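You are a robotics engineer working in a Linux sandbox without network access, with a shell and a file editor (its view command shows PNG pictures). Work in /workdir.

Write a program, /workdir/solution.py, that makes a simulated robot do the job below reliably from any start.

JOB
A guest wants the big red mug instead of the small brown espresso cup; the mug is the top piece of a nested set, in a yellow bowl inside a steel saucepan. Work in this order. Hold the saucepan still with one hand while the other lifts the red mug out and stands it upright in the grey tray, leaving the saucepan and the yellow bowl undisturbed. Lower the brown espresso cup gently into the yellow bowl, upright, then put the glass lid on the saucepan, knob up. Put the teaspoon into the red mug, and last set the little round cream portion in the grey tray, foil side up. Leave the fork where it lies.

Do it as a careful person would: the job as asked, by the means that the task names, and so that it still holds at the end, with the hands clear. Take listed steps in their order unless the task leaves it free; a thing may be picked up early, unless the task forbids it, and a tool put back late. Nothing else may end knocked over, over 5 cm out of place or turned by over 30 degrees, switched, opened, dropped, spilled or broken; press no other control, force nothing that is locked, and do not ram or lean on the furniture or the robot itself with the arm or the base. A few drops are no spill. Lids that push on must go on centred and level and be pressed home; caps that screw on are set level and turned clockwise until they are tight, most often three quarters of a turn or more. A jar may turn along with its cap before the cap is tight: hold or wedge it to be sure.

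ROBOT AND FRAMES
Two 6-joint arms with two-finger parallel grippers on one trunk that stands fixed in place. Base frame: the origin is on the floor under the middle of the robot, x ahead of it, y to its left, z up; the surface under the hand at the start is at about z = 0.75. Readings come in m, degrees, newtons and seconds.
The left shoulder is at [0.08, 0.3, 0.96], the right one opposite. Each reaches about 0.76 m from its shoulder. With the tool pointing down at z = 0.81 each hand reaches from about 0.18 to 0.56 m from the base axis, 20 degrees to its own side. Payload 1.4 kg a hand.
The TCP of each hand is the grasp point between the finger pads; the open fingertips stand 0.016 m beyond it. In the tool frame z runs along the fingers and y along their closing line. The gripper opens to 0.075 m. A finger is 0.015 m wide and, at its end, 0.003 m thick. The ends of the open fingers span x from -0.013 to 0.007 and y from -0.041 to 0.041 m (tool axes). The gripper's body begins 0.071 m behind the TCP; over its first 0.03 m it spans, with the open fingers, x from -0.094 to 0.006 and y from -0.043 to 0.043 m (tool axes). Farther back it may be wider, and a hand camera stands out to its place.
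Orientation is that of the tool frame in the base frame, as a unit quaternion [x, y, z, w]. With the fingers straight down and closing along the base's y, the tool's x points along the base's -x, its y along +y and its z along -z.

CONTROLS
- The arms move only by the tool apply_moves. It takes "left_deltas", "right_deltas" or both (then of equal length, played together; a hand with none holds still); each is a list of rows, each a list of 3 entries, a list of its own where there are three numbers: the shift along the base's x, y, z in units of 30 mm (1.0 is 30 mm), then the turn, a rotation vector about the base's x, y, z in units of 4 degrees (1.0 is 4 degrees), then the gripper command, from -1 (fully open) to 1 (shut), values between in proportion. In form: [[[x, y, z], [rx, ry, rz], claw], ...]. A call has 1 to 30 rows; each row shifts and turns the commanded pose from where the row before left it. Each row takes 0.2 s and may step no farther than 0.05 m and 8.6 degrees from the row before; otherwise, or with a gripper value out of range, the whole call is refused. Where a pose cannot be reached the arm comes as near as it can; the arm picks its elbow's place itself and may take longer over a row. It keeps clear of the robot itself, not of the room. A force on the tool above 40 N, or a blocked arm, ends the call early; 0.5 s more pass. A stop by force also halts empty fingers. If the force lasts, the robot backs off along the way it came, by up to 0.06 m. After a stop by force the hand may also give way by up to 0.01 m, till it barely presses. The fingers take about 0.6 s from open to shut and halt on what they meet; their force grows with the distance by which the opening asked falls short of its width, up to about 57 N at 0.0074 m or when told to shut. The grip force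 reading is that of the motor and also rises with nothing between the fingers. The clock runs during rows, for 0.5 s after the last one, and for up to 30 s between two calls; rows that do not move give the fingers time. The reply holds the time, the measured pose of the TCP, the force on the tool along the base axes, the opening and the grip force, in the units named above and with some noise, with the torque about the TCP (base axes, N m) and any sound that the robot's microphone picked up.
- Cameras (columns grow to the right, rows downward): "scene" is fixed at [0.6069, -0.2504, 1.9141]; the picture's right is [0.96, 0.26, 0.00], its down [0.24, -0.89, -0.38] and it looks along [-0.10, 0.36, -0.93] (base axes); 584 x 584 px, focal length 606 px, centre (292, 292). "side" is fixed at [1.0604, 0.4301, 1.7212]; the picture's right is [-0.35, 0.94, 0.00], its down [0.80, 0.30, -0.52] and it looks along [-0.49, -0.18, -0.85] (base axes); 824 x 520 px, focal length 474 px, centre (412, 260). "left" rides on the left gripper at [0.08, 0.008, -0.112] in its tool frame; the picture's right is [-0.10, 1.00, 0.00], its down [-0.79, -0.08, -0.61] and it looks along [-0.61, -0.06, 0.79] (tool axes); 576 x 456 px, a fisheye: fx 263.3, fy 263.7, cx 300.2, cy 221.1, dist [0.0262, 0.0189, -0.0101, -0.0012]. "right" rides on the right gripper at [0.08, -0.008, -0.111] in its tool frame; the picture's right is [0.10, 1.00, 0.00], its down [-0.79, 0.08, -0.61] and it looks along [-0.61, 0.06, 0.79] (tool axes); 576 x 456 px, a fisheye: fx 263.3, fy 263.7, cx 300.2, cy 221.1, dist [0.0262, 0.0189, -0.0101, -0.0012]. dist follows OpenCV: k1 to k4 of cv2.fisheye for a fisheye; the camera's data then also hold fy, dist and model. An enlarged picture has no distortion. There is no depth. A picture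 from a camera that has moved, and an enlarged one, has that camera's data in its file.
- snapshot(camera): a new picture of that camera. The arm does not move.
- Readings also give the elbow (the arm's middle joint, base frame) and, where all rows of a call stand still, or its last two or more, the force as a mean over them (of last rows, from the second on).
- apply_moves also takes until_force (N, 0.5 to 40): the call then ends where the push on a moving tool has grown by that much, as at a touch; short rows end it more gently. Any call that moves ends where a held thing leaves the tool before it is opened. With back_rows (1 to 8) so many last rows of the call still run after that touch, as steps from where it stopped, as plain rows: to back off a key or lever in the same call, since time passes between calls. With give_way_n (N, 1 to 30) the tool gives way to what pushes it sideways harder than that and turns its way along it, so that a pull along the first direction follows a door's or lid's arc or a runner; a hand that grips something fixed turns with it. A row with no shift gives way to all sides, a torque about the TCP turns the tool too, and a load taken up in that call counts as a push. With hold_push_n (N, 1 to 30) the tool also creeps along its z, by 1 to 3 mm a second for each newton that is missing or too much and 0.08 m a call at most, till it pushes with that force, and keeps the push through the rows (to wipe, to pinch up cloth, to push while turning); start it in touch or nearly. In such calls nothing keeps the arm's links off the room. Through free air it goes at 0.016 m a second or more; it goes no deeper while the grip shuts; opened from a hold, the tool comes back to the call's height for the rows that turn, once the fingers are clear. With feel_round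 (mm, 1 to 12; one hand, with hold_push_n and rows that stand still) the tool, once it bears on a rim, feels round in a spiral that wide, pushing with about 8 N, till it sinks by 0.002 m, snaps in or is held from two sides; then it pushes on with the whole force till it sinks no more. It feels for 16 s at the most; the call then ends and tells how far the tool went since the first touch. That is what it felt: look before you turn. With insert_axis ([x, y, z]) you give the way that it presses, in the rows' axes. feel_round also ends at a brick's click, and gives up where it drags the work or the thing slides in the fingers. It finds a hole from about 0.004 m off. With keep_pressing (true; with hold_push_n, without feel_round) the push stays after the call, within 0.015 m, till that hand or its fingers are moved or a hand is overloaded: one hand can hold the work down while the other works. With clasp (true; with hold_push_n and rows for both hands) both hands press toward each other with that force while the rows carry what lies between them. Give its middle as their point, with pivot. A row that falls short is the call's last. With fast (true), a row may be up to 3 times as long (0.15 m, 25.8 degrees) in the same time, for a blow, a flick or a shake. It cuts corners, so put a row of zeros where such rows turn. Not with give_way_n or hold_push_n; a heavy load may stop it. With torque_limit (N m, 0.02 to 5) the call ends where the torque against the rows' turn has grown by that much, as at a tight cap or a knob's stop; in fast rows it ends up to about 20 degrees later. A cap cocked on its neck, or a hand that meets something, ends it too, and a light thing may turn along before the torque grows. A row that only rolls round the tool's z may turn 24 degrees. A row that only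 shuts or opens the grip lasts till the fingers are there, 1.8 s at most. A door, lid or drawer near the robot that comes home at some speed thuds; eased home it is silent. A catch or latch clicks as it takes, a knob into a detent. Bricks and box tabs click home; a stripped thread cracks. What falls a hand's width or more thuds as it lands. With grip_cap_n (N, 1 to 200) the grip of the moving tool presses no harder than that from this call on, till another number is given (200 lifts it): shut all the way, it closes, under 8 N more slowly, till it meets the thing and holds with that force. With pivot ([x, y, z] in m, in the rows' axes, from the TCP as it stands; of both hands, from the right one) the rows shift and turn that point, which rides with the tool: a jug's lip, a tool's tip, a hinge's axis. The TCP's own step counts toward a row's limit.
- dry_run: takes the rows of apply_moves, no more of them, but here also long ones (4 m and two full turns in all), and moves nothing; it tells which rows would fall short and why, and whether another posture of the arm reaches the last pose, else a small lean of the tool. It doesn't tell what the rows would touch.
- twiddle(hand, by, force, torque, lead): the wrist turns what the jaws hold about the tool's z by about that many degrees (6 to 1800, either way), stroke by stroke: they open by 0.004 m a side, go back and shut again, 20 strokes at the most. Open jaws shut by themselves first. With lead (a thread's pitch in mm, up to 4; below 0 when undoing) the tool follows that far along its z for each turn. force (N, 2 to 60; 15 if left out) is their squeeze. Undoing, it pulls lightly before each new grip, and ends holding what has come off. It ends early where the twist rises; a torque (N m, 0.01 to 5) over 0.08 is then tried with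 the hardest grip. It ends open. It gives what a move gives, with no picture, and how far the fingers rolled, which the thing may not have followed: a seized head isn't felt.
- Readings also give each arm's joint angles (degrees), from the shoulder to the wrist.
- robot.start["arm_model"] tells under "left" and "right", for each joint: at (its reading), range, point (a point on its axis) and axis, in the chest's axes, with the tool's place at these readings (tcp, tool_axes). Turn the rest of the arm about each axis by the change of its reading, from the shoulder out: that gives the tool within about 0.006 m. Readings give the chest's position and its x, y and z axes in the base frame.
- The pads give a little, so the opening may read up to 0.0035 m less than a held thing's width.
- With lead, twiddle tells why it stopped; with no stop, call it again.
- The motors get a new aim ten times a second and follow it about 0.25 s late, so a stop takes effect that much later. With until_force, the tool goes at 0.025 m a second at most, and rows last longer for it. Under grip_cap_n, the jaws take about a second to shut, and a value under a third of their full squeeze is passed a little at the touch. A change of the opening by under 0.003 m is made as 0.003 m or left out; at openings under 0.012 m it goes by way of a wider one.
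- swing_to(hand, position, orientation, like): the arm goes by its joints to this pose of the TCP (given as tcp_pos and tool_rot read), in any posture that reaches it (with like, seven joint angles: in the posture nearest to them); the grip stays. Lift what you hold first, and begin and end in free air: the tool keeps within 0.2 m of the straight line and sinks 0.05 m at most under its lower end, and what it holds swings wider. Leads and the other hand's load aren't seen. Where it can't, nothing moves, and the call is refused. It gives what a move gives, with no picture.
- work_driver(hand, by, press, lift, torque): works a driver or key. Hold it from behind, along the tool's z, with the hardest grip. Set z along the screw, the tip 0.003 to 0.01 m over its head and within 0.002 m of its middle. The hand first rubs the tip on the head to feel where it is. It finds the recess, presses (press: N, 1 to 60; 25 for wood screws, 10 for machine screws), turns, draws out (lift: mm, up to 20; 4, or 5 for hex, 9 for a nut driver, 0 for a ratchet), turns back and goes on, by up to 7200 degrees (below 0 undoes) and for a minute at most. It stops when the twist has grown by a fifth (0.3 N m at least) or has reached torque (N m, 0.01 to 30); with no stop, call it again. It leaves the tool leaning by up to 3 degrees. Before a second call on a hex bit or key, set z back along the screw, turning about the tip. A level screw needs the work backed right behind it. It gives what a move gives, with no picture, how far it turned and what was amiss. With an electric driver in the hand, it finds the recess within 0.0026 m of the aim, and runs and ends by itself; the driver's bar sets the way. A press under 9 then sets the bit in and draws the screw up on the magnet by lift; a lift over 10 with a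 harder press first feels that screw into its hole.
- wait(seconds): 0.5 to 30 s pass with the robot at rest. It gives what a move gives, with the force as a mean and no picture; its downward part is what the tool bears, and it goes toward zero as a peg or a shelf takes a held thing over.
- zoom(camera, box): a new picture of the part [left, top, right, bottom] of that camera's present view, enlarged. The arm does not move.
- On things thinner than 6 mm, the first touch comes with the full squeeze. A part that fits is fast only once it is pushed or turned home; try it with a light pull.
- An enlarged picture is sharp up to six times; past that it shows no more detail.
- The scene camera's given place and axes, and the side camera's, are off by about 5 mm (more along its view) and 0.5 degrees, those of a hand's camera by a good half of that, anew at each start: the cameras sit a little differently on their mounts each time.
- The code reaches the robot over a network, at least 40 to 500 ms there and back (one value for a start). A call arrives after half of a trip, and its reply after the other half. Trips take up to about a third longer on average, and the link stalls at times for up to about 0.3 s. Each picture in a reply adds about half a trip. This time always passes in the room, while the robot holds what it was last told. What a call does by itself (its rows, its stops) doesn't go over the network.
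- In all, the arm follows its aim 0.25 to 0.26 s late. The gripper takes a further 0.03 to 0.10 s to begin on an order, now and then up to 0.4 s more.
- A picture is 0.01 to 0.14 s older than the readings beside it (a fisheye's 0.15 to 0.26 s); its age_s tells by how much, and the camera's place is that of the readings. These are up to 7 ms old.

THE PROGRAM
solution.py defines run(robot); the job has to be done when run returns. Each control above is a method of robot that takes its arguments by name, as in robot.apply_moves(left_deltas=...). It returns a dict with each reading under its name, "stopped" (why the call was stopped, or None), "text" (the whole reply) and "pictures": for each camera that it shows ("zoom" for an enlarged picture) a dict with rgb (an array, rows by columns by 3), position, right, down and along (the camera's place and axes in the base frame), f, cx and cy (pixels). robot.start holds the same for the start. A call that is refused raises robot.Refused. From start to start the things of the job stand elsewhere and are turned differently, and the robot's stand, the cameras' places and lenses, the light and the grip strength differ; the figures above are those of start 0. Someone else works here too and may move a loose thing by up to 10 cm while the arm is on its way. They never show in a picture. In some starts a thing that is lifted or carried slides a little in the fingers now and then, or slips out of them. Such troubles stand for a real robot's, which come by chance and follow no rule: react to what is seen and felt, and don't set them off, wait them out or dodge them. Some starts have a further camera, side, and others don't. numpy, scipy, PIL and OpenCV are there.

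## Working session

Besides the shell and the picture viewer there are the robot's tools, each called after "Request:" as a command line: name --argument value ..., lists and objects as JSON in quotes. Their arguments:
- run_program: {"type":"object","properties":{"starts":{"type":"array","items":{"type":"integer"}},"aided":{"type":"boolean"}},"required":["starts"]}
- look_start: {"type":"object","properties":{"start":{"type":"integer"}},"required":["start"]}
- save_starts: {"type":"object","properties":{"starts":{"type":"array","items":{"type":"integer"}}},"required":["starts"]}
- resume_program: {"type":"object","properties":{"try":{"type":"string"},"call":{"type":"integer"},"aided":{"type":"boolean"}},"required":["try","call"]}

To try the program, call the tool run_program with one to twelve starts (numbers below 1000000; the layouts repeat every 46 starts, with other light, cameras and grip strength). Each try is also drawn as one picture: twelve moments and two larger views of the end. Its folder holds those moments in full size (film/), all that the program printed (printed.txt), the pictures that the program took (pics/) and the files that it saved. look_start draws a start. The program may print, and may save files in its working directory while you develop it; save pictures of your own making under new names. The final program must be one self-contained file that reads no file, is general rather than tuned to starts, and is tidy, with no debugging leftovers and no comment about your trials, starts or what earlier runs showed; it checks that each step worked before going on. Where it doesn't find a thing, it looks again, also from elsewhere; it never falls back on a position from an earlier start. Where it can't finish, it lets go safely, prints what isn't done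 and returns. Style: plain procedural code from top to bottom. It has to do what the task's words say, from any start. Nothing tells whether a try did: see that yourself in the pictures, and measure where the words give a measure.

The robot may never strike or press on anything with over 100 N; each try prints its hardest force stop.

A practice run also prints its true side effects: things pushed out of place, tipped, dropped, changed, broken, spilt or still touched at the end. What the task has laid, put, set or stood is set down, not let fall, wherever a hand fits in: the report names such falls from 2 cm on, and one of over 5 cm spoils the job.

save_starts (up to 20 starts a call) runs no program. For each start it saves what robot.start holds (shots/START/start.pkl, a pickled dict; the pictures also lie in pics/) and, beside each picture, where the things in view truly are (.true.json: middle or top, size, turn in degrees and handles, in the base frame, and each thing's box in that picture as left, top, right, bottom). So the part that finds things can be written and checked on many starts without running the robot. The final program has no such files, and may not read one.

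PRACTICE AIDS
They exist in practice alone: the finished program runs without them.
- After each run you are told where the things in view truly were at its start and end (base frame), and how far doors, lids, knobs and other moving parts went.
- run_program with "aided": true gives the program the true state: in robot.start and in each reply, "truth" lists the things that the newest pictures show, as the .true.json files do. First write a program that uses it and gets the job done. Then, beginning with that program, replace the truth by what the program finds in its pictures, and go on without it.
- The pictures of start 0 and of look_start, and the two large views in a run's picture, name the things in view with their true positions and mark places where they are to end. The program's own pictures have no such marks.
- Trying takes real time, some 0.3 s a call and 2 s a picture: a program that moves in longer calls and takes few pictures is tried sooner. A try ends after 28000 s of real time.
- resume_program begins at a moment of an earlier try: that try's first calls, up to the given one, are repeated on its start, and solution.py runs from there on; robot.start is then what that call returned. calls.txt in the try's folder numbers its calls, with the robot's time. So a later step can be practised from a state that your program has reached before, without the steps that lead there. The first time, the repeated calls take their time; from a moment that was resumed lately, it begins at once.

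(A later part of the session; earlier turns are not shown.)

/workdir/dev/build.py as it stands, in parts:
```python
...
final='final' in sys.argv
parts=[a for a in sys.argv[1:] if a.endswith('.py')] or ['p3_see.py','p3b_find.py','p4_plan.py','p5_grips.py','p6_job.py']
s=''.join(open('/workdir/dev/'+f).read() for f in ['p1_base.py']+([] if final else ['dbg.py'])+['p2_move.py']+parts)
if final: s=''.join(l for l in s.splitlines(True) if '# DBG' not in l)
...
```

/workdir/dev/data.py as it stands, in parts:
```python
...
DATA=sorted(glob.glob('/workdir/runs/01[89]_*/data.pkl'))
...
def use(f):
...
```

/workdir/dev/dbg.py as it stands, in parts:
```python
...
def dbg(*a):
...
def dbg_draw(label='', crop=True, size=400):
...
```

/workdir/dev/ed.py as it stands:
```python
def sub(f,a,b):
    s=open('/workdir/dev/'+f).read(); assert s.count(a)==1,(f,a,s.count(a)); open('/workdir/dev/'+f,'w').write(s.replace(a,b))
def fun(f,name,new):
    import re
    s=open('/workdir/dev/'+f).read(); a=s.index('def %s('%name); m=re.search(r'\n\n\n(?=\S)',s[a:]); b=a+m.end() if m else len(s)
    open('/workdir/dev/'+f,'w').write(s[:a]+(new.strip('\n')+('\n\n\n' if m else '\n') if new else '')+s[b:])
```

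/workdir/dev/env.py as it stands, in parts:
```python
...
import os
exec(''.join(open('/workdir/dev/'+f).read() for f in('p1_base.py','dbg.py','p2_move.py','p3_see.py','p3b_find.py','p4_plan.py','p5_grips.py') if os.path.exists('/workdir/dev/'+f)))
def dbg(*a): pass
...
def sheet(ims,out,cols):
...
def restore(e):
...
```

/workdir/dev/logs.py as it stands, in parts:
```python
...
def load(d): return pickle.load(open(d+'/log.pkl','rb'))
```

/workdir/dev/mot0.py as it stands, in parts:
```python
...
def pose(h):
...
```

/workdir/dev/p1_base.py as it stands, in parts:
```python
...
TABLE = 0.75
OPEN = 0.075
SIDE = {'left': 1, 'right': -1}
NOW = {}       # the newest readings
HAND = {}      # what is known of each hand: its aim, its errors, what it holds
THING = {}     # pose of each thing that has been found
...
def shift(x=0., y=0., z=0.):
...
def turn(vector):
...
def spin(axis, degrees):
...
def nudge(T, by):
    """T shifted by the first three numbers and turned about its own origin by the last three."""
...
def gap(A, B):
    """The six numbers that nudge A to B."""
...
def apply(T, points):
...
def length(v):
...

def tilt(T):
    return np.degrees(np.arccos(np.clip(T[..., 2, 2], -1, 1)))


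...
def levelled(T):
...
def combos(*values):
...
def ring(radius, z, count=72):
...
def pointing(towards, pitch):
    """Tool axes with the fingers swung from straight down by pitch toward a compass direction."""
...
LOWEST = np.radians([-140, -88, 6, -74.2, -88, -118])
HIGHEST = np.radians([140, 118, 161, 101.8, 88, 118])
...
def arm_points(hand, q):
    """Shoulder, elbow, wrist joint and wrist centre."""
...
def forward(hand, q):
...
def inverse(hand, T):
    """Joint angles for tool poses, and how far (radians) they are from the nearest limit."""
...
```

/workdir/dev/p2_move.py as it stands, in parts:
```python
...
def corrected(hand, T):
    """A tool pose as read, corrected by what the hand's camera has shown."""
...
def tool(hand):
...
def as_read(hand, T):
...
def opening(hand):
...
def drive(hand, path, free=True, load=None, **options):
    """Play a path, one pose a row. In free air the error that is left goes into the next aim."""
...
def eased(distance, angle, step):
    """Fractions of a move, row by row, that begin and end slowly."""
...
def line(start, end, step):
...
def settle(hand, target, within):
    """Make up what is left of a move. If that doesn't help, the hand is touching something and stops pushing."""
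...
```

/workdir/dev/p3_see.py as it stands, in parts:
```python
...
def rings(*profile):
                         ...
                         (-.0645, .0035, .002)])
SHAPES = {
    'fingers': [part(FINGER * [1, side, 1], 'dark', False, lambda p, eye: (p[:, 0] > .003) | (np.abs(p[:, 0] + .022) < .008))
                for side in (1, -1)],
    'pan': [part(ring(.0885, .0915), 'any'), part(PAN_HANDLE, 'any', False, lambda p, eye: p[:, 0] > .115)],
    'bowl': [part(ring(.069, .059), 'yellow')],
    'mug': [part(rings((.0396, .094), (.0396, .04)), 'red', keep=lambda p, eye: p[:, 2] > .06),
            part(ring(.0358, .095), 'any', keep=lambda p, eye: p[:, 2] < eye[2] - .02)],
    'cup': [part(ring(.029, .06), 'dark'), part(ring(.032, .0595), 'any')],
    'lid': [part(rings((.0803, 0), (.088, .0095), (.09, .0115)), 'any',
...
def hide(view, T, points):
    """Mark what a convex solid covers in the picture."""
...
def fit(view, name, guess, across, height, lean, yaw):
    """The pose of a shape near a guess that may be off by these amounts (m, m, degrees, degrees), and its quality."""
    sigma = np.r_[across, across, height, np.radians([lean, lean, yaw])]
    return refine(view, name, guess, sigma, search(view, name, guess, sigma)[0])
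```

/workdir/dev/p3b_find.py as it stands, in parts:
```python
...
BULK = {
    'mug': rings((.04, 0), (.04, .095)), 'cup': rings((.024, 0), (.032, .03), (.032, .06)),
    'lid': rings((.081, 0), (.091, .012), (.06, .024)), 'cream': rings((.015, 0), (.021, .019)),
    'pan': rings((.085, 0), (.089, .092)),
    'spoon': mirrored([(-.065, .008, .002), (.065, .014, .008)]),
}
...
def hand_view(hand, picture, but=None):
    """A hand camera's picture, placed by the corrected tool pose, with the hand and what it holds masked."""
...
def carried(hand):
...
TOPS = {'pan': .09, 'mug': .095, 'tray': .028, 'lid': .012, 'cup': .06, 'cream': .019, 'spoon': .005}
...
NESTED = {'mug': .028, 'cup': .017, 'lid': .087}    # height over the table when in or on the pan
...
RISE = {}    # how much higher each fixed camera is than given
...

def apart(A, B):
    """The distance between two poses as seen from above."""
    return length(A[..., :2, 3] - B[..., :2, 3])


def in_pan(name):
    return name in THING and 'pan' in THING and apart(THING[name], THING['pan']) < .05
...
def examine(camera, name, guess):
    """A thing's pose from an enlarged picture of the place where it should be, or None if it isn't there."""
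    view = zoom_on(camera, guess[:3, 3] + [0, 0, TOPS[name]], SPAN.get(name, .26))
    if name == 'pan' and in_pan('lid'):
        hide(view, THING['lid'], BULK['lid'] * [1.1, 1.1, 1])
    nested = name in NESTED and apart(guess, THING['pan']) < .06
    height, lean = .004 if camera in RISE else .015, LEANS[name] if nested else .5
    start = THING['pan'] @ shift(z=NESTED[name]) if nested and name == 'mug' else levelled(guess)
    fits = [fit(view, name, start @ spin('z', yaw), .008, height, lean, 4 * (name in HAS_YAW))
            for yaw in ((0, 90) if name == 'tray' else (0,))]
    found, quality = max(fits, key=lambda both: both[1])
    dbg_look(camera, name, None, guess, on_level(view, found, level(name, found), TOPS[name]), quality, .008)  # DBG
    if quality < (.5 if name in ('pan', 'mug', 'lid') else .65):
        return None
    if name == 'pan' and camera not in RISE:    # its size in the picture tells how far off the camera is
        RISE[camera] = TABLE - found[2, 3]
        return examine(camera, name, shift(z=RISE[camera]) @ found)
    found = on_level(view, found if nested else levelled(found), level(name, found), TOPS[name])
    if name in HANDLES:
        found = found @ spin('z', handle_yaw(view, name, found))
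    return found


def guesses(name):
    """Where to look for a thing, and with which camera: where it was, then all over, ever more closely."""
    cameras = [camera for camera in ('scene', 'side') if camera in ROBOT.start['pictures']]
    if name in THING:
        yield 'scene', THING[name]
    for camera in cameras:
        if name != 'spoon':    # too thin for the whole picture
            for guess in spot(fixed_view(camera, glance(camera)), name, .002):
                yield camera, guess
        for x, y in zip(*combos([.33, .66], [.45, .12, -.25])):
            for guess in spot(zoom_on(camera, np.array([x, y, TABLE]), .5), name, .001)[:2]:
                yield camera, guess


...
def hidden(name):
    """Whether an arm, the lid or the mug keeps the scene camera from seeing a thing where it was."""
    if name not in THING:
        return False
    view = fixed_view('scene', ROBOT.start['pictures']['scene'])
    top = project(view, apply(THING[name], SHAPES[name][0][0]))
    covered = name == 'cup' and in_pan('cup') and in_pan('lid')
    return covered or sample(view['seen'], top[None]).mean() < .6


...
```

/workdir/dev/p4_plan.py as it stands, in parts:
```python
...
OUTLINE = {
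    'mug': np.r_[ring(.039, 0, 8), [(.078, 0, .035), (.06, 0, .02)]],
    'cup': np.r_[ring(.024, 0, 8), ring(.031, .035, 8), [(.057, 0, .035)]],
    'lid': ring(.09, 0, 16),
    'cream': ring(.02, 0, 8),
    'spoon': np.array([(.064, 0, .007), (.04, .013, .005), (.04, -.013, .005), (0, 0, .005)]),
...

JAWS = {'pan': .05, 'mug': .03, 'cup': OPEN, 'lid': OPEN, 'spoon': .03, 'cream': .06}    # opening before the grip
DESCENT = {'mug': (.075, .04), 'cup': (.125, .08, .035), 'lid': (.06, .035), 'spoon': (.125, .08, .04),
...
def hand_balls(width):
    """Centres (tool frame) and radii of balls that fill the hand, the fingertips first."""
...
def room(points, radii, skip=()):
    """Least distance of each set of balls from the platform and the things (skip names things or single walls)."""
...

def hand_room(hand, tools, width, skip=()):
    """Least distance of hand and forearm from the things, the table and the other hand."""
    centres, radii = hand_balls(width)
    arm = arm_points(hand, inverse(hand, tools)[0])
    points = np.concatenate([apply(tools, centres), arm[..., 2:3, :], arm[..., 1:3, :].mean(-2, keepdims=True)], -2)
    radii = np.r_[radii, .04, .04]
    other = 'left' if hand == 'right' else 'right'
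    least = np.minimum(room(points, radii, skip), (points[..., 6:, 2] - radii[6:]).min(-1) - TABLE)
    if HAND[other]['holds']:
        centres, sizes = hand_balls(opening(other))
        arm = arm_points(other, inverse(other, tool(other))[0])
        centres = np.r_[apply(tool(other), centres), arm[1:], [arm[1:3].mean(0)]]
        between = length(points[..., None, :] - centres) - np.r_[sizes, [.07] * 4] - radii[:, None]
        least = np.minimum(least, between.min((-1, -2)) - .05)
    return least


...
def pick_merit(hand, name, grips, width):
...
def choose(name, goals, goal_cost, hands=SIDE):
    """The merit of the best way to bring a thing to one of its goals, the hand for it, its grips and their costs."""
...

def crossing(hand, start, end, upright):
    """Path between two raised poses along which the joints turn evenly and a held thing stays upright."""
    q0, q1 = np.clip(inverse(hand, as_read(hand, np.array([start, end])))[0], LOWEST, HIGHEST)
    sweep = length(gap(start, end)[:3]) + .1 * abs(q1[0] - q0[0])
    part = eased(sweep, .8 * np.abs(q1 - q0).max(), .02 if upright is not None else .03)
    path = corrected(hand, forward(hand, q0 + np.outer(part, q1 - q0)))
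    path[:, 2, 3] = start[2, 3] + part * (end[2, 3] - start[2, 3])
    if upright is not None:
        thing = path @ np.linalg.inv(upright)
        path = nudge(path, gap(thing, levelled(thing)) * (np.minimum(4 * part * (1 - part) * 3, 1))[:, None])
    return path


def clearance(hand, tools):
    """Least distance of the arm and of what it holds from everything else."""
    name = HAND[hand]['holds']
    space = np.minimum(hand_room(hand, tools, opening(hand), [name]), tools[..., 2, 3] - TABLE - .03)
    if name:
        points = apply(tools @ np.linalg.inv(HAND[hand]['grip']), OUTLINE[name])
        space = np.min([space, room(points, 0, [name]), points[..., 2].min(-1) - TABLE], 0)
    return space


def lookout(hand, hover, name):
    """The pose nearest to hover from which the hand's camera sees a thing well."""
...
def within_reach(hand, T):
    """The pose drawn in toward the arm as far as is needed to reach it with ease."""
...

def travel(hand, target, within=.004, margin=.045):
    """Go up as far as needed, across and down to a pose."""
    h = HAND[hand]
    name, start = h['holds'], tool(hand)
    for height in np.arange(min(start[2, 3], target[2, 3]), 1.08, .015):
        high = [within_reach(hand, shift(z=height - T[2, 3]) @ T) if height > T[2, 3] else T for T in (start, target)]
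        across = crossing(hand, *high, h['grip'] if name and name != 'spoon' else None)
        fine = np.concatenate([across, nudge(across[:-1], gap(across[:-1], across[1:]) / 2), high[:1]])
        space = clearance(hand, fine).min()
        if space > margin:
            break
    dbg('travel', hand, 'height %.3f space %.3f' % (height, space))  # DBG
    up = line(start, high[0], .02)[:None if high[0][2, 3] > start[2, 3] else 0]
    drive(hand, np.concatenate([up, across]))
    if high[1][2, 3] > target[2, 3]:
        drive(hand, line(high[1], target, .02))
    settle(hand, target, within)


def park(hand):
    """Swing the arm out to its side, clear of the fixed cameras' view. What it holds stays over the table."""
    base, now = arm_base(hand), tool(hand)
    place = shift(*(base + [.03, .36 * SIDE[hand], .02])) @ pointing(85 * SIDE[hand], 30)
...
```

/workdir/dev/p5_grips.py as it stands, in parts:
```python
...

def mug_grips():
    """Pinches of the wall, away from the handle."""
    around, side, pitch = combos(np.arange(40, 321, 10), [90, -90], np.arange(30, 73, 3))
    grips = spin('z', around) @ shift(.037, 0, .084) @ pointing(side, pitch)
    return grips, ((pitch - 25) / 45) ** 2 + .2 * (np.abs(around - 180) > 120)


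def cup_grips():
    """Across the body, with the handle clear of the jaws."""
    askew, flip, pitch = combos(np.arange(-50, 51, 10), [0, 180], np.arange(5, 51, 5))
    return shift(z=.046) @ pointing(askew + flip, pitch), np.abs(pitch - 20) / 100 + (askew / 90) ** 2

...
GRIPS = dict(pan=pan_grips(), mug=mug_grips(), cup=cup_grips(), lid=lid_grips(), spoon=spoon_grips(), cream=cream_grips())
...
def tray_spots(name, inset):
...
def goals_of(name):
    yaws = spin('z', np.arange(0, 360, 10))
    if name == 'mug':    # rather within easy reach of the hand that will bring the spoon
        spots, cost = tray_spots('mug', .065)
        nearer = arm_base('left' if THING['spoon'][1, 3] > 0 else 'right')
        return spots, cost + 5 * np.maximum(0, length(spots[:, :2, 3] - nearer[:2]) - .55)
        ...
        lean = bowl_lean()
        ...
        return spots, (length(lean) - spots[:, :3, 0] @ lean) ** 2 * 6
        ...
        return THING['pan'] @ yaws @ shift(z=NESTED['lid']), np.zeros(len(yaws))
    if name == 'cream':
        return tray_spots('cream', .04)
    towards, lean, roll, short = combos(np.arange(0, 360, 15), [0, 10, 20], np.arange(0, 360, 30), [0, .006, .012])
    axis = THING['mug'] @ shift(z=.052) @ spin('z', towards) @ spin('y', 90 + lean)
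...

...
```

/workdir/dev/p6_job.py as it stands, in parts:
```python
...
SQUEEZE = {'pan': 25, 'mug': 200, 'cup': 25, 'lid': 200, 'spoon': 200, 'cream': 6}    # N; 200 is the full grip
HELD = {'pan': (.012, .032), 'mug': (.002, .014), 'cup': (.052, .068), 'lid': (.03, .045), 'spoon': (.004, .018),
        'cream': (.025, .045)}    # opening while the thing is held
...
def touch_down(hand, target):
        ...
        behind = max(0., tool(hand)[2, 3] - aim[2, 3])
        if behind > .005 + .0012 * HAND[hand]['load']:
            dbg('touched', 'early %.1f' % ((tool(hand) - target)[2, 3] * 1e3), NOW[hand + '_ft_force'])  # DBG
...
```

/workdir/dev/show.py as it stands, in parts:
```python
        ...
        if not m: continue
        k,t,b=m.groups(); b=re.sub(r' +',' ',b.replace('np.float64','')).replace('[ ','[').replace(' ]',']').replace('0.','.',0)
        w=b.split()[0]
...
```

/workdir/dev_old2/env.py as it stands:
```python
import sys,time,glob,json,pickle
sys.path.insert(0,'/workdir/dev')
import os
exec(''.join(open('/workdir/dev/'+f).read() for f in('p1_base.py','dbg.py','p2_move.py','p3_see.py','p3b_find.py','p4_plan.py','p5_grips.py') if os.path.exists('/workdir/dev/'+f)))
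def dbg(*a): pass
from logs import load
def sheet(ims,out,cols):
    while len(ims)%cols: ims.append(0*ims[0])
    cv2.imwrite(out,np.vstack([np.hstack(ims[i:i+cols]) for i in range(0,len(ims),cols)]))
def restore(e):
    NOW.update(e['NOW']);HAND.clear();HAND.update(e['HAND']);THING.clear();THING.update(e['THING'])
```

```bash
cd /workdir; cp -r dev dev_old4; cat > /tmp/e1.py <<'EOF'
exec(open('/workdir/dev/ed.py').read())
# 2: empty hand's touch
sub('p6_job.py', "        if behind > .005 + .0012 * HAND[hand]['load']:", "        if behind > (.005 + .0012 * HAND[hand]['load'] if HAND[hand]['holds'] else .008):")
# 5: other arm
fun('p4_plan.py', 'hand_room', '''
def arm_room(hand, points, radii):
    """Least distance of each set of balls from the other arm, which is parked unless it holds something."""
    other = 'left' if hand == 'right' else 'right'
    if not HAND[other]['holds']:
        return 9.
    centres, sizes = hand_balls(opening(other))
    arm = arm_points(other, inverse(other, tool(other))[0])
    centres = np.r_[apply(tool(other), centres), arm[1:], [arm[1:3].mean(0)]]
    return ((length(points[..., None, :] - centres) - np.r_[sizes, [.07] * 4]).min(-1) - radii).min(-1)


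def hand_room(hand, tools, width, skip=(), from_arm=.05):
    """Least distance of hand and forearm from the things, the table and, less from_arm, the other arm."""
    centres, radii = hand_balls(width)
    arm = arm_points(hand, inverse(hand, tools)[0])
    points = np.concatenate([apply(tools, centres), arm[..., 2:3, :], arm[..., 1:3, :].mean(-2, keepdims=True)], -2)
    radii = np.r_[radii, .04, .04]
    least = np.minimum(room(points, radii, skip), (points[..., 6:, 2] - radii[6:]).min(-1) - TABLE)
    return np.minimum(least, arm_room(hand, points, radii) - from_arm)
''')
fun('p4_plan.py', 'crossing', '''
def crossing(hand, start, end, upright, early):
    """Path between two raised poses, with the arm's swing early (1), even (0) or late (-1) and a held thing upright."""
    q0, q1 = np.clip(inverse(hand, as_read(hand, np.array([start, end])))[0], LOWEST, HIGHEST)
    sweep = length(gap(start, end)[:3]) + .1 * abs(q1[0] - q0[0])
    part = eased(sweep, .8 * np.abs(q1 - q0).max(), (.02 if upright is not None else .03) / (1 + .3 * abs(early)))
    q = q0 + np.outer(part, q1 - q0)
    q[:, 0] += early * part * (1 - part) * (q1[0] - q0[0])
    path = corrected(hand, forward(hand, q))
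    path[:, 2, 3] = start[2, 3] + part * (end[2, 3] - start[2, 3])
    if upright is not None:
        thing = path @ np.linalg.inv(upright)
        path = nudge(path, gap(thing, levelled(thing)) * np.minimum(12 * part * (1 - part), 1)[:, None])
    return path
''')
fun('p4_plan.py', 'clearance', '''
def clearance(hand, tools):
    """Least distance of the arm and of what it holds from everything else."""
    name = HAND[hand]['holds']
    space = np.minimum(hand_room(hand, tools, opening(hand), [name], .02), tools[..., 2, 3] - TABLE - .03)
    if name:
        points = apply(tools @ np.linalg.inv(HAND[hand]['grip']), OUTLINE[name])
        space = np.minimum(space, arm_room(hand, points, 0))
        space = np.min([space, room(points, 0, [name]), points[..., 2].min(-1) - TABLE], 0)
    return space
''')
fun('p4_plan.py', 'travel', '''
def travel(hand, target, within=.004, margin=.045):
    """Go up as far as it helps, across and down to a pose."""
    h = HAND[hand]
    start, upright = tool(hand), h['grip'] if h['holds'] != 'spoon' else None
    routes = []
    for height, early in zip(*combos(np.arange(min(start[2, 3], target[2, 3]), 1.08, .015), [0, 1, -1])):
        high = [within_reach(hand, shift(z=height - T[2, 3]) @ T) if height > T[2, 3] else T for T in (start, target)]
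        across = crossing(hand, *high, upright, early)
        fine = np.concatenate([across, nudge(across[:-1], gap(across[:-1], across[1:]) / 2), high[:1]])
        space = clearance(hand, fine).min()
        routes.append((min(space, margin) - .05 * height, high, across))
        if space > margin:
            break
    _, high, across = max(routes, key=lambda route: route[0])
    dbg('travel', hand, 'height %.3f %.3f space %.3f' % (high[0][2, 3], high[1][2, 3], _ + .05 * max(high[0][2, 3], high[1][2, 3])), len(routes))  # DBG
    up = line(start, high[0], .02)[:None if high[0][2, 3] > start[2, 3] else 0]
    drive(hand, np.concatenate([up, across]))
    if high[1][2, 3] > target[2, 3]:
        drive(hand, line(high[1], target, .02))
    settle(hand, target, within)
''')
EOF
python3 /tmp/e1.py; cat /tmp/t5.py; cat dev/data.py; cat dev/logs.py
```

```text
exec(open('/tmp/t4.py').read().split('def trial')[0])
ar,si,pit=combos(np.arange(40, 321, 10), [90, -90], np.arange(30, 73, 3))
d=use(DATA[10]); RISE.clear()
for n in TOPS: THING[n]=levelled(d['truth'][n])
THING.pop('cream'); THING['mug']=lean(0,-7,8)
for pg in [None,(.195,40,0),(.195,40,12),(.195,40,-12),(.225,10,0),(.225,10,12),(.225,10,-12),(.225,10,24)]:
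    HAND['left']['holds']=None; o=str(pg)
    if pg:
        T=THING['pan']@shift(pg[0],0,.087)@spin('x',pg[2])@pointing(180,pg[1])
        o+=' y%.2f m%.2f'%(arm_points('left',inverse('left',T)[0])[3,1],merit('left',T[None],.05,[('pan',1)],.035)[0])+str(np.degrees(inverse('left',T)[0]).round())
        HAND['left'].update(holds='pan',offset=np.zeros(3),twist=np.eye(4)); NOW['left_tcp_pos']=T[:3,3]; NOW['left_tool_rot']=Rotation.from_matrix(T[:3,:3]).as_quat(); NOW['left_gripper_width']=.022
    v,h,g,c=choose('mug',*goals_of('mug'),['right']); b=g[(pick_merit(h,'mug',g,.03)-c).argmax()]; k=np.abs(GRIPS['mug'][0]-b).sum((1,2)).argmin()
    T=THING['mug']@b
    print(o,'-> %.2f'%v,ar[k],si[k],pit[k],'room %.3f'%hand_room('right',T[None],.03,[('mug',0)])[0],np.degrees(inverse('right',T)[0]).round())
def mosaic(d):
    H,W=d['scene']['rgb'].shape[:2]
    p=dict(d['scene']); k=W/(W//3)
    big=cv2.resize(np.asarray(p['rgb']),None,fx=k,fy=k,interpolation=cv2.INTER_CUBIC)
    for box,t in d['tiles']:
        x,y=int(round(box[0]*k)),int(round(box[1]*k)); t=np.asarray(t['rgb'])
        h,w=big[y:y+H,x:x+W].shape[:2]; big[y:y+h,x:x+w]=t[:h,:w]
    p.update(rgb=big,f=p['f']*k,cx=p['cx']*k,cy=p['cy']*k)
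    return p
DATA=sorted(glob.glob('/workdir/runs/01[89]_*/data.pkl'))
class Fake:
    def __init__(s,d):
        s.d=d; s.start=dict(d['NOW0'],pictures=d['start']); s.big=mosaic(d); s.n=0
    def snapshot(s,camera): s.n+=1; return dict(pictures={camera:s.d[camera]},text='',stopped=None)
    def zoom(s,camera,box):
        s.n+=1
        p=dict(s.d[camera]); src=s.big if camera=='scene' else p; k0=src['f']/p['f']; k=584/(box[2]-box[0])
        M=np.array([[k/k0,0,-box[0]*k+.5*k/k0-.5],[0,k/k0,-box[1]*k+.5*k/k0-.5]])
        p.update(rgb=cv2.warpAffine(np.asarray(src['rgb']),M,(584,584),flags=cv2.INTER_CUBIC),f=p['f']*k,cx=(p['cx']-box[0])*k,cy=(p['cy']-box[1])*k)
        return dict(pictures={'zoom':p},text='',stopped=None)
def use(f):
    global ROBOT
    d=pickle.load(open(f,'rb')); ROBOT=Fake(d); NOW.update(d['NOW']); HAND.update(d['HAND']); THING.clear(); _TRUTH.clear(); _TRUTH.update(d['truth']); _LOG.clear(); _IMS.clear()
    return d
import pickle,glob,numpy as np
def load(d): return pickle.load(open(d+'/log.pkl','rb'))
```

```bash
cd /workdir; cat /tmp/t4.py; cat dev/tab.txt | cut -c1-170 | head -50
```

```text
exec(open('/workdir/dev/env.py').read()); exec(open('/workdir/dev/data.py').read()); exec(open('/workdir/dev/p6_job.py').read())
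def lean(T,x,y,fx=0,fy=0): return shift(fx,fy,0)@shift(*THING['pan'][:2,3],TABLE+.028)@turn(np.radians([-y,x,0]))@spin('z',180)
def trial(o):
    g,c=GRIPS['pan']; v=pick_merit('left','pan',g,.05)-c; k=v.argmax(); T=THING['pan']@g[k]
    al,pi,asd=combos([.225, .21, .195], np.arange(-10, 41, 5), [-24, -12, 0, 12, 24])
    o+=' pan %.1f (%.3f,%d,%d)'%(v[k],al[k],pi[k],asd[k])
    HAND['left'].update(holds='pan',offset=np.zeros(3),twist=np.eye(4)); NOW['left_tcp_pos']=T[:3,3]; NOW['left_tool_rot']=Rotation.from_matrix(T[:3,:3]).as_quat(); NOW['left_gripper_width']=.022
    for args in ((-7,8),(-8,20),(7,14,.019,.008)):
        THING['mug']=lean(0,*args); v,h,g,c=choose('mug',*goals_of('mug'),['right']); o+=' %.1f'%v
    print(o.replace('0.','.'),end='; ',flush=True)
for d in ['022_start28','022_start33','022_start36']:
    e=[e for e in load('/workdir/runs/'+d) if e['kind']=='look' and e['name']=='pan' and e['hand']=='left'][0]; restore(e); trial(d[9:])
for f in DATA[::2]:
    d=use(f); RISE.clear()
    for n in TOPS: THING[n]=levelled(d['truth'][n])
    trial('%d'%(int(f.split('start')[1][:3])%46))
{'yellow bowl', 'fork', 'teaspoon', 'spoon tray', 'saucepan lid', 'cream portion', 'espresso cup', 'red mug', 'saucepan'}
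== saucepan
0 [0.467, 0.13, 0.799] [0.344, 0.178, 0.097] 180.0 0 [0.75, 0.847] [[0.357, 0.13, 0.835]]
1 [0.517, 0.18, 0.799] [0.344, 0.178, 0.097] 180.0 0 [0.75, 0.847] [[0.407, 0.18, 0.835]]
2 [0.517, 0.13, 0.799] [0.344, 0.178, 0.097] 180.0 0 [0.75, 0.847] [[0.407, 0.13, 0.835]]
3 [0.467, 0.13, 0.799] [0.344, 0.178, 0.097] 180.0 0 [0.75, 0.847] [[0.357, 0.13, 0.835]]
4 [0.467, 0.13, 0.799] [0.344, 0.178, 0.097] 180.0 0 [0.75, 0.847] [[0.357, 0.13, 0.835]]
5 [0.467, 0.18, 0.799] [0.344, 0.178, 0.097] 180.0 0 [0.75, 0.847] [[0.357, 0.18, 0.835]]
6 [0.467, 0.13, 0.799] [0.344, 0.178, 0.097] 180.0 0 [0.75, 0.847] [[0.357, 0.13, 0.835]]
7 [0.467, 0.13, 0.799] [0.344, 0.178, 0.097] 180.0 0 [0.75, 0.847] [[0.357, 0.13, 0.835]]
8 [0.417, 0.18, 0.799] [0.344, 0.178, 0.097] 180.0 0 [0.75, 0.847] [[0.307, 0.18, 0.835]]
9 [0.467, 0.13, 0.799] [0.344, 0.178, 0.097] 180.0 0 [0.75, 0.847] [[0.357, 0.13, 0.835]]
10 [0.467, 0.13, 0.799] [0.344, 0.178, 0.097] 180.0 0 [0.75, 0.847] [[0.357, 0.13, 0.835]]
11 [0.467, 0.13, 0.799] [0.344, 0.178, 0.097] 180.0 0 [0.75, 0.847] [[0.357, 0.13, 0.835]]
12 [0.417, 0.18, 0.799] [0.344, 0.178, 0.097] 180.0 0 [0.75, 0.847] [[0.307, 0.18, 0.835]]
13 [0.467, 0.13, 0.799] [0.344, 0.178, 0.097] 180.0 0 [0.75, 0.847] [[0.357, 0.13, 0.835]]
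14 [0.467, 0.13, 0.799] [0.344, 0.178, 0.097] 180.0 0 [0.75, 0.847] [[0.357, 0.13, 0.835]]
15 [0.467, 0.13, 0.799] [0.344, 0.178, 0.097] 180.0 0 [0.75, 0.847] [[0.357, 0.13, 0.835]]
16 [0.467, 0.13, 0.799] [0.344, 0.178, 0.097] 180.0 0 [0.75, 0.847] [[0.357, 0.13, 0.835]]
17 [0.467, 0.18, 0.799] [0.344, 0.178, 0.097] 180.0 0 [0.75, 0.847] [[0.357, 0.18, 0.835]]
18 [0.517, 0.18, 0.799] [0.344, 0.178, 0.097] 180.0 0 [0.75, 0.847] [[0.407, 0.18, 0.835]]
19 [0.467, 0.18, 0.799] [0.344, 0.178, 0.097] 180.0 0 [0.75, 0.847] [[0.357, 0.18, 0.835]]
20 [0.367, 0.23, 0.799] [0.344, 0.178, 0.097] 180.0 0 [0.75, 0.847] [[0.257, 0.23, 0.835]]
21 [0.467, 0.13, 0.799] [0.344, 0.178, 0.097] 180.0 0 [0.75, 0.847] [[0.357, 0.13, 0.835]]
22 [0.467, 0.13, 0.799] [0.344, 0.178, 0.097] 180.0 0 [0.75, 0.847] [[0.357, 0.13, 0.835]]
23 [0.467, 0.13, 0.799] [0.344, 0.178, 0.097] 180.0 0 [0.75, 0.847] [[0.357, 0.13, 0.835]]
24 [0.467, 0.13, 0.799] [0.344, 0.178, 0.097] 180.0 0 [0.75, 0.847] [[0.357, 0.13, 0.835]]
25 [0.467, 0.13, 0.799] [0.344, 0.178, 0.097] 180.0 0 [0.75, 0.847] [[0.357, 0.13, 0.835]]
26 [0.517, 0.13, 0.799] [0.344, 0.178, 0.097] 180.0 0 [0.75, 0.847] [[0.407, 0.13, 0.835]]
27 [0.467, 0.18, 0.799] [0.344, 0.178, 0.097] 180.0 0 [0.75, 0.847] [[0.357, 0.18, 0.835]]
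28 [0.467, 0.13, 0.799] [0.344, 0.178, 0.097] 180.0 0 [0.75, 0.847] [[0.357, 0.13, 0.835]]
29 [0.467, 0.13, 0.799] [0.344, 0.178, 0.097] 180.0 0 [0.75, 0.847] [[0.357, 0.13, 0.835]]
30 [0.467, 0.18, 0.799] [0.344, 0.178, 0.097] 180.0 0 [0.75, 0.847] [[0.357, 0.18, 0.835]]
31 [0.467, 0.13, 0.799] [0.344, 0.178, 0.097] 180.0 0 [0.75, 0.847] [[0.357, 0.13, 0.835]]
32 [0.417, 0.18, 0.799] [0.344, 0.178, 0.097] 180.0 0 [0.75, 0.847] [[0.307, 0.18, 0.835]]
33 [0.417, 0.18, 0.799] [0.344, 0.178, 0.097] 180.0 0 [0.75, 0.847] [[0.307, 0.18, 0.835]]
34 [0.467, 0.13, 0.799] [0.344, 0.178, 0.097] 180.0 0 [0.75, 0.847] [[0.357, 0.13, 0.835]]
35 [0.417, 0.18, 0.799] [0.344, 0.178, 0.097] 180.0 0 [0.75, 0.847] [[0.307, 0.18, 0.835]]
36 [0.467, 0.13, 0.799] [0.344, 0.178, 0.097] 180.0 0 [0.75, 0.847] [[0.357, 0.13, 0.835]]
37 [0.467, 0.13, 0.799] [0.344, 0.178, 0.097] 180.0 0 [0.75, 0.847] [[0.357, 0.13, 0.835]]
38 [0.467, 0.13, 0.799] [0.344, 0.178, 0.097] 180.0 0 [0.75, 0.847] [[0.357, 0.13, 0.835]]
39 [0.467, 0.13, 0.799] [0.344, 0.178, 0.097] 180.0 0 [0.75, 0.847] [[0.357, 0.13, 0.835]]
40 [0.467, 0.13, 0.799] [0.344, 0.178, 0.097] 180.0 0 [0.75, 0.847] [[0.357, 0.13, 0.835]]
41 [0.517, 0.13, 0.799] [0.344, 0.178, 0.097] 180.0 0 [0.75, 0.847] [[0.407, 0.13, 0.835]]
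42 [0.467, 0.13, 0.799] [0.344, 0.178, 0.097] 180.0 0 [0.75, 0.847] [[0.357, 0.13, 0.835]]
43 [0.467, 0.13, 0.799] [0.344, 0.178, 0.097] 180.0 0 [0.75, 0.847] [[0.357, 0.13, 0.835]]
44 [0.467, 0.13, 0.799] [0.344, 0.178, 0.097] 180.0 0 [0.75, 0.847] [[0.357, 0.13, 0.835]]
45 [0.467, 0.13, 0.799] [0.344, 0.178, 0.097] 180.0 0 [0.75, 0.847] [[0.357, 0.13, 0.835]]
46 [0.467, 0.13, 0.799] [0.344, 0.178, 0.097] 180.0 0 [0.75, 0.847] [[0.357, 0.13, 0.835]]
47 [0.517, 0.18, 0.799] [0.344, 0.178, 0.097] 180.0 0 [0.75, 0.847] [[0.407, 0.18, 0.835]]
```

```bash
cd /workdir; cat > /tmp/e2.py <<'EOF'
exec(open('/workdir/dev/ed.py').read())
fun('p5_grips.py', 'mug_grips', '''
def mug_grips():
    """Pinches of the wall, away from the handle. The fingers reach well below the rim and lie along a chord of it."""
    around, side, pitch, short = combos(np.arange(40, 321, 10), [90, -90], np.arange(30, 73, 3), [0, .007, .014])
    depth, slope = .034 - .00064 * (pitch - 45), np.radians(pitch)
    half = depth * np.tan(slope) / 2
    radius = .02 + np.sqrt(.036 ** 2 - half ** 2) / 2
    entry = spin('z', around) @ shift(radius, 0, .095) @ spin('z', side) @ shift(-half - short) @ pointing(0, pitch)
    grips = entry @ shift(-.005, 0, depth / np.cos(slope) - .016)
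    return grips, ((pitch - 25) / 45) ** 2 + .2 * (np.abs(around - 180) > 120) + 25 * short
''')
sub('p4_plan.py', "'mug': .03, 'cup': OPEN", "'mug': .034, 'cup': OPEN")
sub('p6_job.py', "'mug': (.002, .014)", "'mug': (.002, .018)")
EOF
python3 /tmp/e2.py; cat > /tmp/t9.py <<'EOF'
exec(open('/workdir/dev/env.py').read()); exec(open('/workdir/dev/data.py').read()); exec(open('/workdir/dev/p6_job.py').read())
def lean(x,y,fx=0,fy=0): return shift(fx,fy,0)@shift(*THING['pan'][:2,3],TABLE+.028)@turn(np.radians([-y,x,0]))@spin('z',180)
ar,si,pit,sh=combos(np.arange(40, 321, 10), [90, -90], np.arange(30, 73, 3), [0, .007, .014])
seen=set()
for f in DATA:
    d=use(f); RISE.clear()
    for n in TOPS: THING[n]=levelled(d['truth'][n])
    key=tuple(np.round(THING['pan'][:2,3],2))
    if key in seen: continue
    seen.add(key)
    for h in SIDE: HAND[h].update(holds=None,offset=np.zeros(3),twist=np.eye(4))
    g,c=GRIPS['pan']; w=THING['pan']@g@shift(z=-.17); v=pick_merit('left','pan',g,.05)-c+4*w[:,1,3]; k=v.argmax(); T=THING['pan']@g[k]
    HAND['left'].update(holds='pan'); NOW['left_tcp_pos']=T[:3,3]; NOW['left_tool_rot']=Rotation.from_matrix(T[:3,:3]).as_quat(); NOW['left_gripper_width']=.022
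    for args in ((-7,0),(-7,8),(-8,20),(7,14,.019,.008)):
        THING['mug']=lean(*args); t=time.time(); v,h,g,c=choose('mug',*goals_of('mug'),['right']); b=g[(pick_merit(h,'mug',g,JAWS['mug'])-c).argmax()]; k=np.abs(GRIPS['mug'][0]-b).sum((1,2)).argmin(); T=THING['mug']@b
        print(key,args[:2],'%.2f'%v,ar[k],si[k],pit[k],sh[k],'room %.3f'%hand_room('right',T[None],JAWS['mug'],[('mug',0)])[0],np.degrees(inverse('right',T)[0]).round(),'%.1fs'%(time.time()-t))
EOF
python3 /tmp/t9.py | sed 's/np.float64//g'
```

```text
((0.55), (0.13)) (-7, 0) 1.49 130 90 45 0.0 room 0.028 [40. 60. 41. 29.  3. -4.] 1.9s
((0.55), (0.13)) (-7, 8) 1.26 130 90 51 0.0 room 0.017 [42. 62. 38. 29.  8. -7.] 1.2s
((0.55), (0.13)) (-8, 20) 0.49 140 90 60 0.0 room 0.009 [ 44.  67.  26.  34.   6. -20.] 1.2s
((0.55), (0.13)) (7, 14) -0.37 120 90 69 0.014 room 0.006 [42. 68. 27. 30. 14. -1.] 1.2s
((0.6), (0.18)) (-7, 0) 0.62 120 90 63 0.0 room 0.018 [42. 70. 33.  8. 13.  1.] 1.2s
((0.6), (0.18)) (-7, 8) 0.05 130 90 72 0.007 room 0.020 [42. 70. 35.  2.  5. -9.] 1.5s
((0.6), (0.18)) (-8, 20) -8.28 290 90 30 0.0 room -0.008 [  49.   81.    6.  128.    3. -145.] 1.4s
((0.6), (0.18)) (7, 14) -8.28 290 90 30 0.0 room -0.004 [  44.   82.    6.  134.   -8. -156.] 1.7s
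((0.6), (0.13)) (-7, 0) 0.67 120 90 54 0.0 room 0.023 [38. 64. 39. 17.  9.  1.] 1.2s
((0.6), (0.13)) (-7, 8) 0.32 130 90 63 0.0 room 0.020 [ 39.  65.  38.  13.   3. -10.] 1.3s
((0.6), (0.13)) (-8, 20) -0.47 140 90 72 0.014 room 0.017 [ 39.  66.  36.  15.  -2. -22.] 1.6s
((0.6), (0.13)) (7, 14) -8.66 250 90 30 0.0 room -0.006 [  39.   80.    6.  123.  -20. -122.] 1.4s
((0.55), (0.18)) (-7, 0) 0.58 130 90 54 0.0 room 0.026 [43. 64. 39. 18.  5. -2.] 1.3s
((0.55), (0.18)) (-7, 8) 0.16 140 90 63 0.0 room 0.019 [ 44.  66.  35.  17.  -1. -12.] 1.6s
((0.55), (0.18)) (-8, 20) -1.00 140 90 66 0.014 room 0.003 [ 47.  70.  23.  29.   6. -18.] 1.5s
((0.55), (0.18)) (7, 14) -8.70 60 90 30 0.0 room 0.013 [ 47.  77.   6. 105.  34.  76.] 1.3s
((0.5), (0.18)) (-7, 0) 1.13 140 90 48 0.0 room 0.025 [45. 59. 44. 24. -0. -7.] 1.4s
((0.5), (0.18)) (-7, 8) 0.82 150 90 57 0.0 room 0.023 [ 46.  62.  39.  25.  -6. -17.] 1.3s
((0.5), (0.18)) (-8, 20) -0.21 160 90 69 0.014 room 0.020 [ 46.  64.  33.  30. -12. -27.] 1.7s
((0.5), (0.18)) (7, 14) -0.69 130 90 69 0.014 room 0.008 [47. 69. 25. 32.  8. -2.] 1.6s
((0.45), (0.23)) (-7, 0) 1.56 140 90 48 0.0 room 0.025 [53. 60. 41. 26.  6. -2.] 1.3s
((0.45), (0.23)) (-7, 8) 1.12 150 90 57 0.0 room 0.023 [ 53.  63.  36.  27.  -0. -12.] 1.2s
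((0.45), (0.23)) (-8, 20) -0.26 160 90 72 0.007 room 0.009 [ 53.  66.  31.  26.  -8. -22.] 2.0s
((0.45), (0.23)) (7, 14) -0.72 140 90 72 0.014 room 0.004 [51. 70. 24. 29.  3. -3.] 1.9s
```

```bash
cd /workdir; cat > /tmp/t10.py <<'EOF'
exec(open('/workdir/dev/env.py').read()); exec(open('/workdir/dev/p6_job.py').read())
old=SHAPES['mug']; new=[part(rings((.0396,.094),(.0396,.001)),'red'),old[1]]
ims=[]
for d in sorted(glob.glob('/workdir/runs/024_*')):
    L=[e for e in load(d) if e['kind']=='look' and e['name']=='mug' and e['doubt']<0]
    tl=[l.strip() for l in open(d+'/dbg.txt') if 'tilts mug' in l]
    o=d[-8:]+' '+(tl[0].split('mug')[1] if tl else '')
    for nm,S in (('old',old),('new',new)):
        SHAPES['mug']=S; g=None; o+=' | '+nm
        for e in L:
            restore(e); h=e['hand']
            HAND[h]['grip']=g if g is not None else np.linalg.inv(e['guess'])@tool(h)
            f,q=fit(hand_view(h,e['pic'],'mug'),'mug',carried(h),-e['doubt'],-e['doubt'],-1000*e['doubt'],0)
            g=np.linalg.inv(f)@tool(h); o+=' %.0f(%.2f)'%(tilt(f),q)
        if nm=='new': ims.append(dbg_draw(d[-8:],size=300))
    print(o)
sheet(ims,'/tmp/a.jpg',4)
EOF
python3 /tmp/t10.py
```

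```text
4_start1  true 14 believed 1 | old 1(0.70) 2(0.67) 0(0.64) | new 4(0.62) 11(0.72) 11(0.70)
_start10  true 3 believed 0 | old 2(0.70) 0(0.75) 1(0.81) | new 4(0.76) 2(0.86) 2(0.86)
_start22  true 7 believed 1 | old 4(0.73) 1(0.86) 1(0.81) | new 6(0.66) 11(0.88) 11(0.86)
_start28  true 4 believed 2 | old 1(0.73) 0(0.67) 1(0.59) | new 1(0.70) 2(0.65) 2(0.65)
4_start3  true 4 believed 2 | old 2(0.79) 3(0.71) 2(0.77) | new 3(0.65) 2(0.78) 2(0.76)
_start33  | old 1(0.76) | new 1(0.69)
_start36  true 7 believed 0 | old 5(0.72) 1(0.89) 0(0.91) | new 1(0.59) 8(0.90) 10(0.91)
4_start4  true 1 believed 1 | old 3(0.82) 2(0.79) 1(0.73) | new 2(0.73) 2(0.80) 1(0.77)
```

View /tmp/a.jpg

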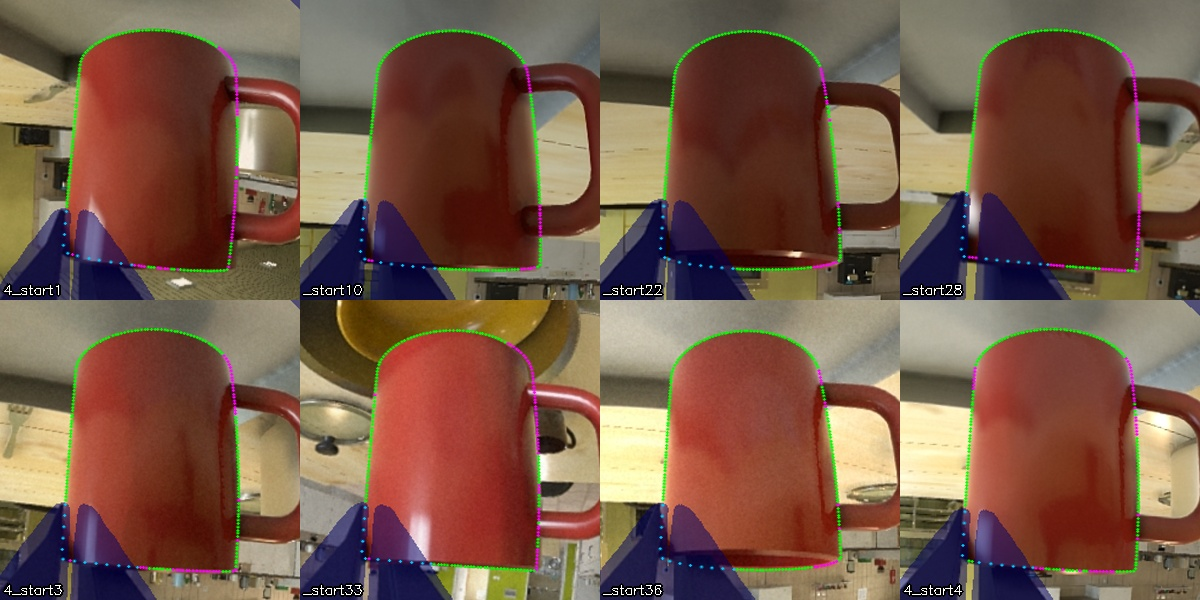

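```bash
cd /workdir; cat > /tmp/e3.py <<'EOF'
exec(open('/workdir/dev/ed.py').read())
sub('p3_see.py', """    'mug': [part(rings((.0396, .094), (.0396, .04)), 'red', keep=lambda p, eye: p[:, 2] > .06),
            part(ring(.0358, .095), 'any', keep=lambda p, eye: p[:, 2] < eye[2] - .02)],
""", """    'mug': [part(rings((.0396, .094), (.0396, .001)), 'red'), MUG_MOUTH],
    'nested mug': [part(rings((.0396, .094), (.0396, .04)), 'red', keep=lambda p, eye: p[:, 2] > .06), MUG_MOUTH],
""")
sub('p3_see.py', "SHAPES = {\n", "MUG_MOUTH = part(ring(.0358, .095), 'any', keep=lambda p, eye: p[:, 2] < eye[2] - .02)\nSHAPES = {\n")
sub('p3_see.py', """    sigma = np.r_[across, across, height, np.radians([lean, lean, yaw])]
""", """    sigma = np.r_[across, across, height, np.radians([lean, lean, yaw])]
    if name == 'mug' and apart(guess, THING['pan']) < .06 and guess[2, 3] < TABLE + .06:
        name = 'nested mug'
""")
sub('p3b_find.py', '''def apart(A, B):
    """The distance between two poses as seen from above."""
    return length(A[..., :2, 3] - B[..., :2, 3])


''', '')
sub('p1_base.py', '''def tilt(T):''', '''def apart(A, B):
    """The distance between two poses as seen from above."""
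    return length(A[..., :2, 3] - B[..., :2, 3])


def tilt(T):''')
sub('p3b_find.py', '''    if name == 'pan' and in_pan('lid'):
        hide(view, THING['lid'], BULK['lid'] * [1.1, 1.1, 1])
    nested = name in NESTED and apart(guess, THING['pan']) < .06
''', '''    nested = name in NESTED and apart(guess, THING['pan']) < .06
    for other in set(BULK) & set(THING):
        if TOPS[other] > TOPS[name] and not nested:
            hide(view, THING[other], BULK[other])
    if name == 'pan' and in_pan('lid'):
        hide(view, THING['lid'], BULK['lid'] * [1.1, 1.1, 1])
''')
sub('p3b_find.py', '''    if name in THING:
        yield 'scene', THING[name]
    for camera in cameras:
''', '''    for camera in cameras:
        if name in THING:
            yield camera, THING[name]
''')
sub('p3b_find.py', "Whether an arm, the lid or the mug keeps", "Whether an arm or the lid keeps")
sub('p5_grips.py', '''    if name == 'cream':
        return tray_spots('cream', .04)
''', '''    if name == 'cream':    # rather not in the mug's shade
        spots, cost = tray_spots('cream', .04)
        return spots, cost + 5 * np.maximum(0, .11 - apart(spots, THING['mug']))
''')
EOF
python3 /tmp/e3.py; cat /tmp/t6.py; python3 dev/build.py
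```

```text
exec(open('/workdir/dev/env.py').read()); exec(open('/workdir/dev/data.py').read()); exec(open('/workdir/dev/p6_job.py').read())
for f in DATA[int(sys.argv[1])::3]:
    d=use(f); RISE.clear(); o='%d:'%(int(f.split('start')[1][:3])%46)
    for n in TOPS:
        _LOG.clear()
        try: find(n); e=apart(THING[n],d['truth'][n])*1e3
        except Trouble: e=-1
        if n in('cup','cream') or len(_LOG)>2 or not 0<e<22: o+=' %s %s e%.0f'%(n,','.join('%.0f'%(100*x['quality']) for x in _LOG),e)
    # false positives
    for n in('cup','cream'):
        v=fixed_view('scene',glance('scene')); hide(v,THING[n],BULK[n]*1.3); _LOG.clear(); keep=THING.pop(n)
        for g in spot(v,n,.002): examine('scene',n,g)
        THING[n]=keep; o+=' F%.0f'%(100*max(x['quality'] for x in _LOG))
    print(o,end='; ',flush=True)
1493 lines
```

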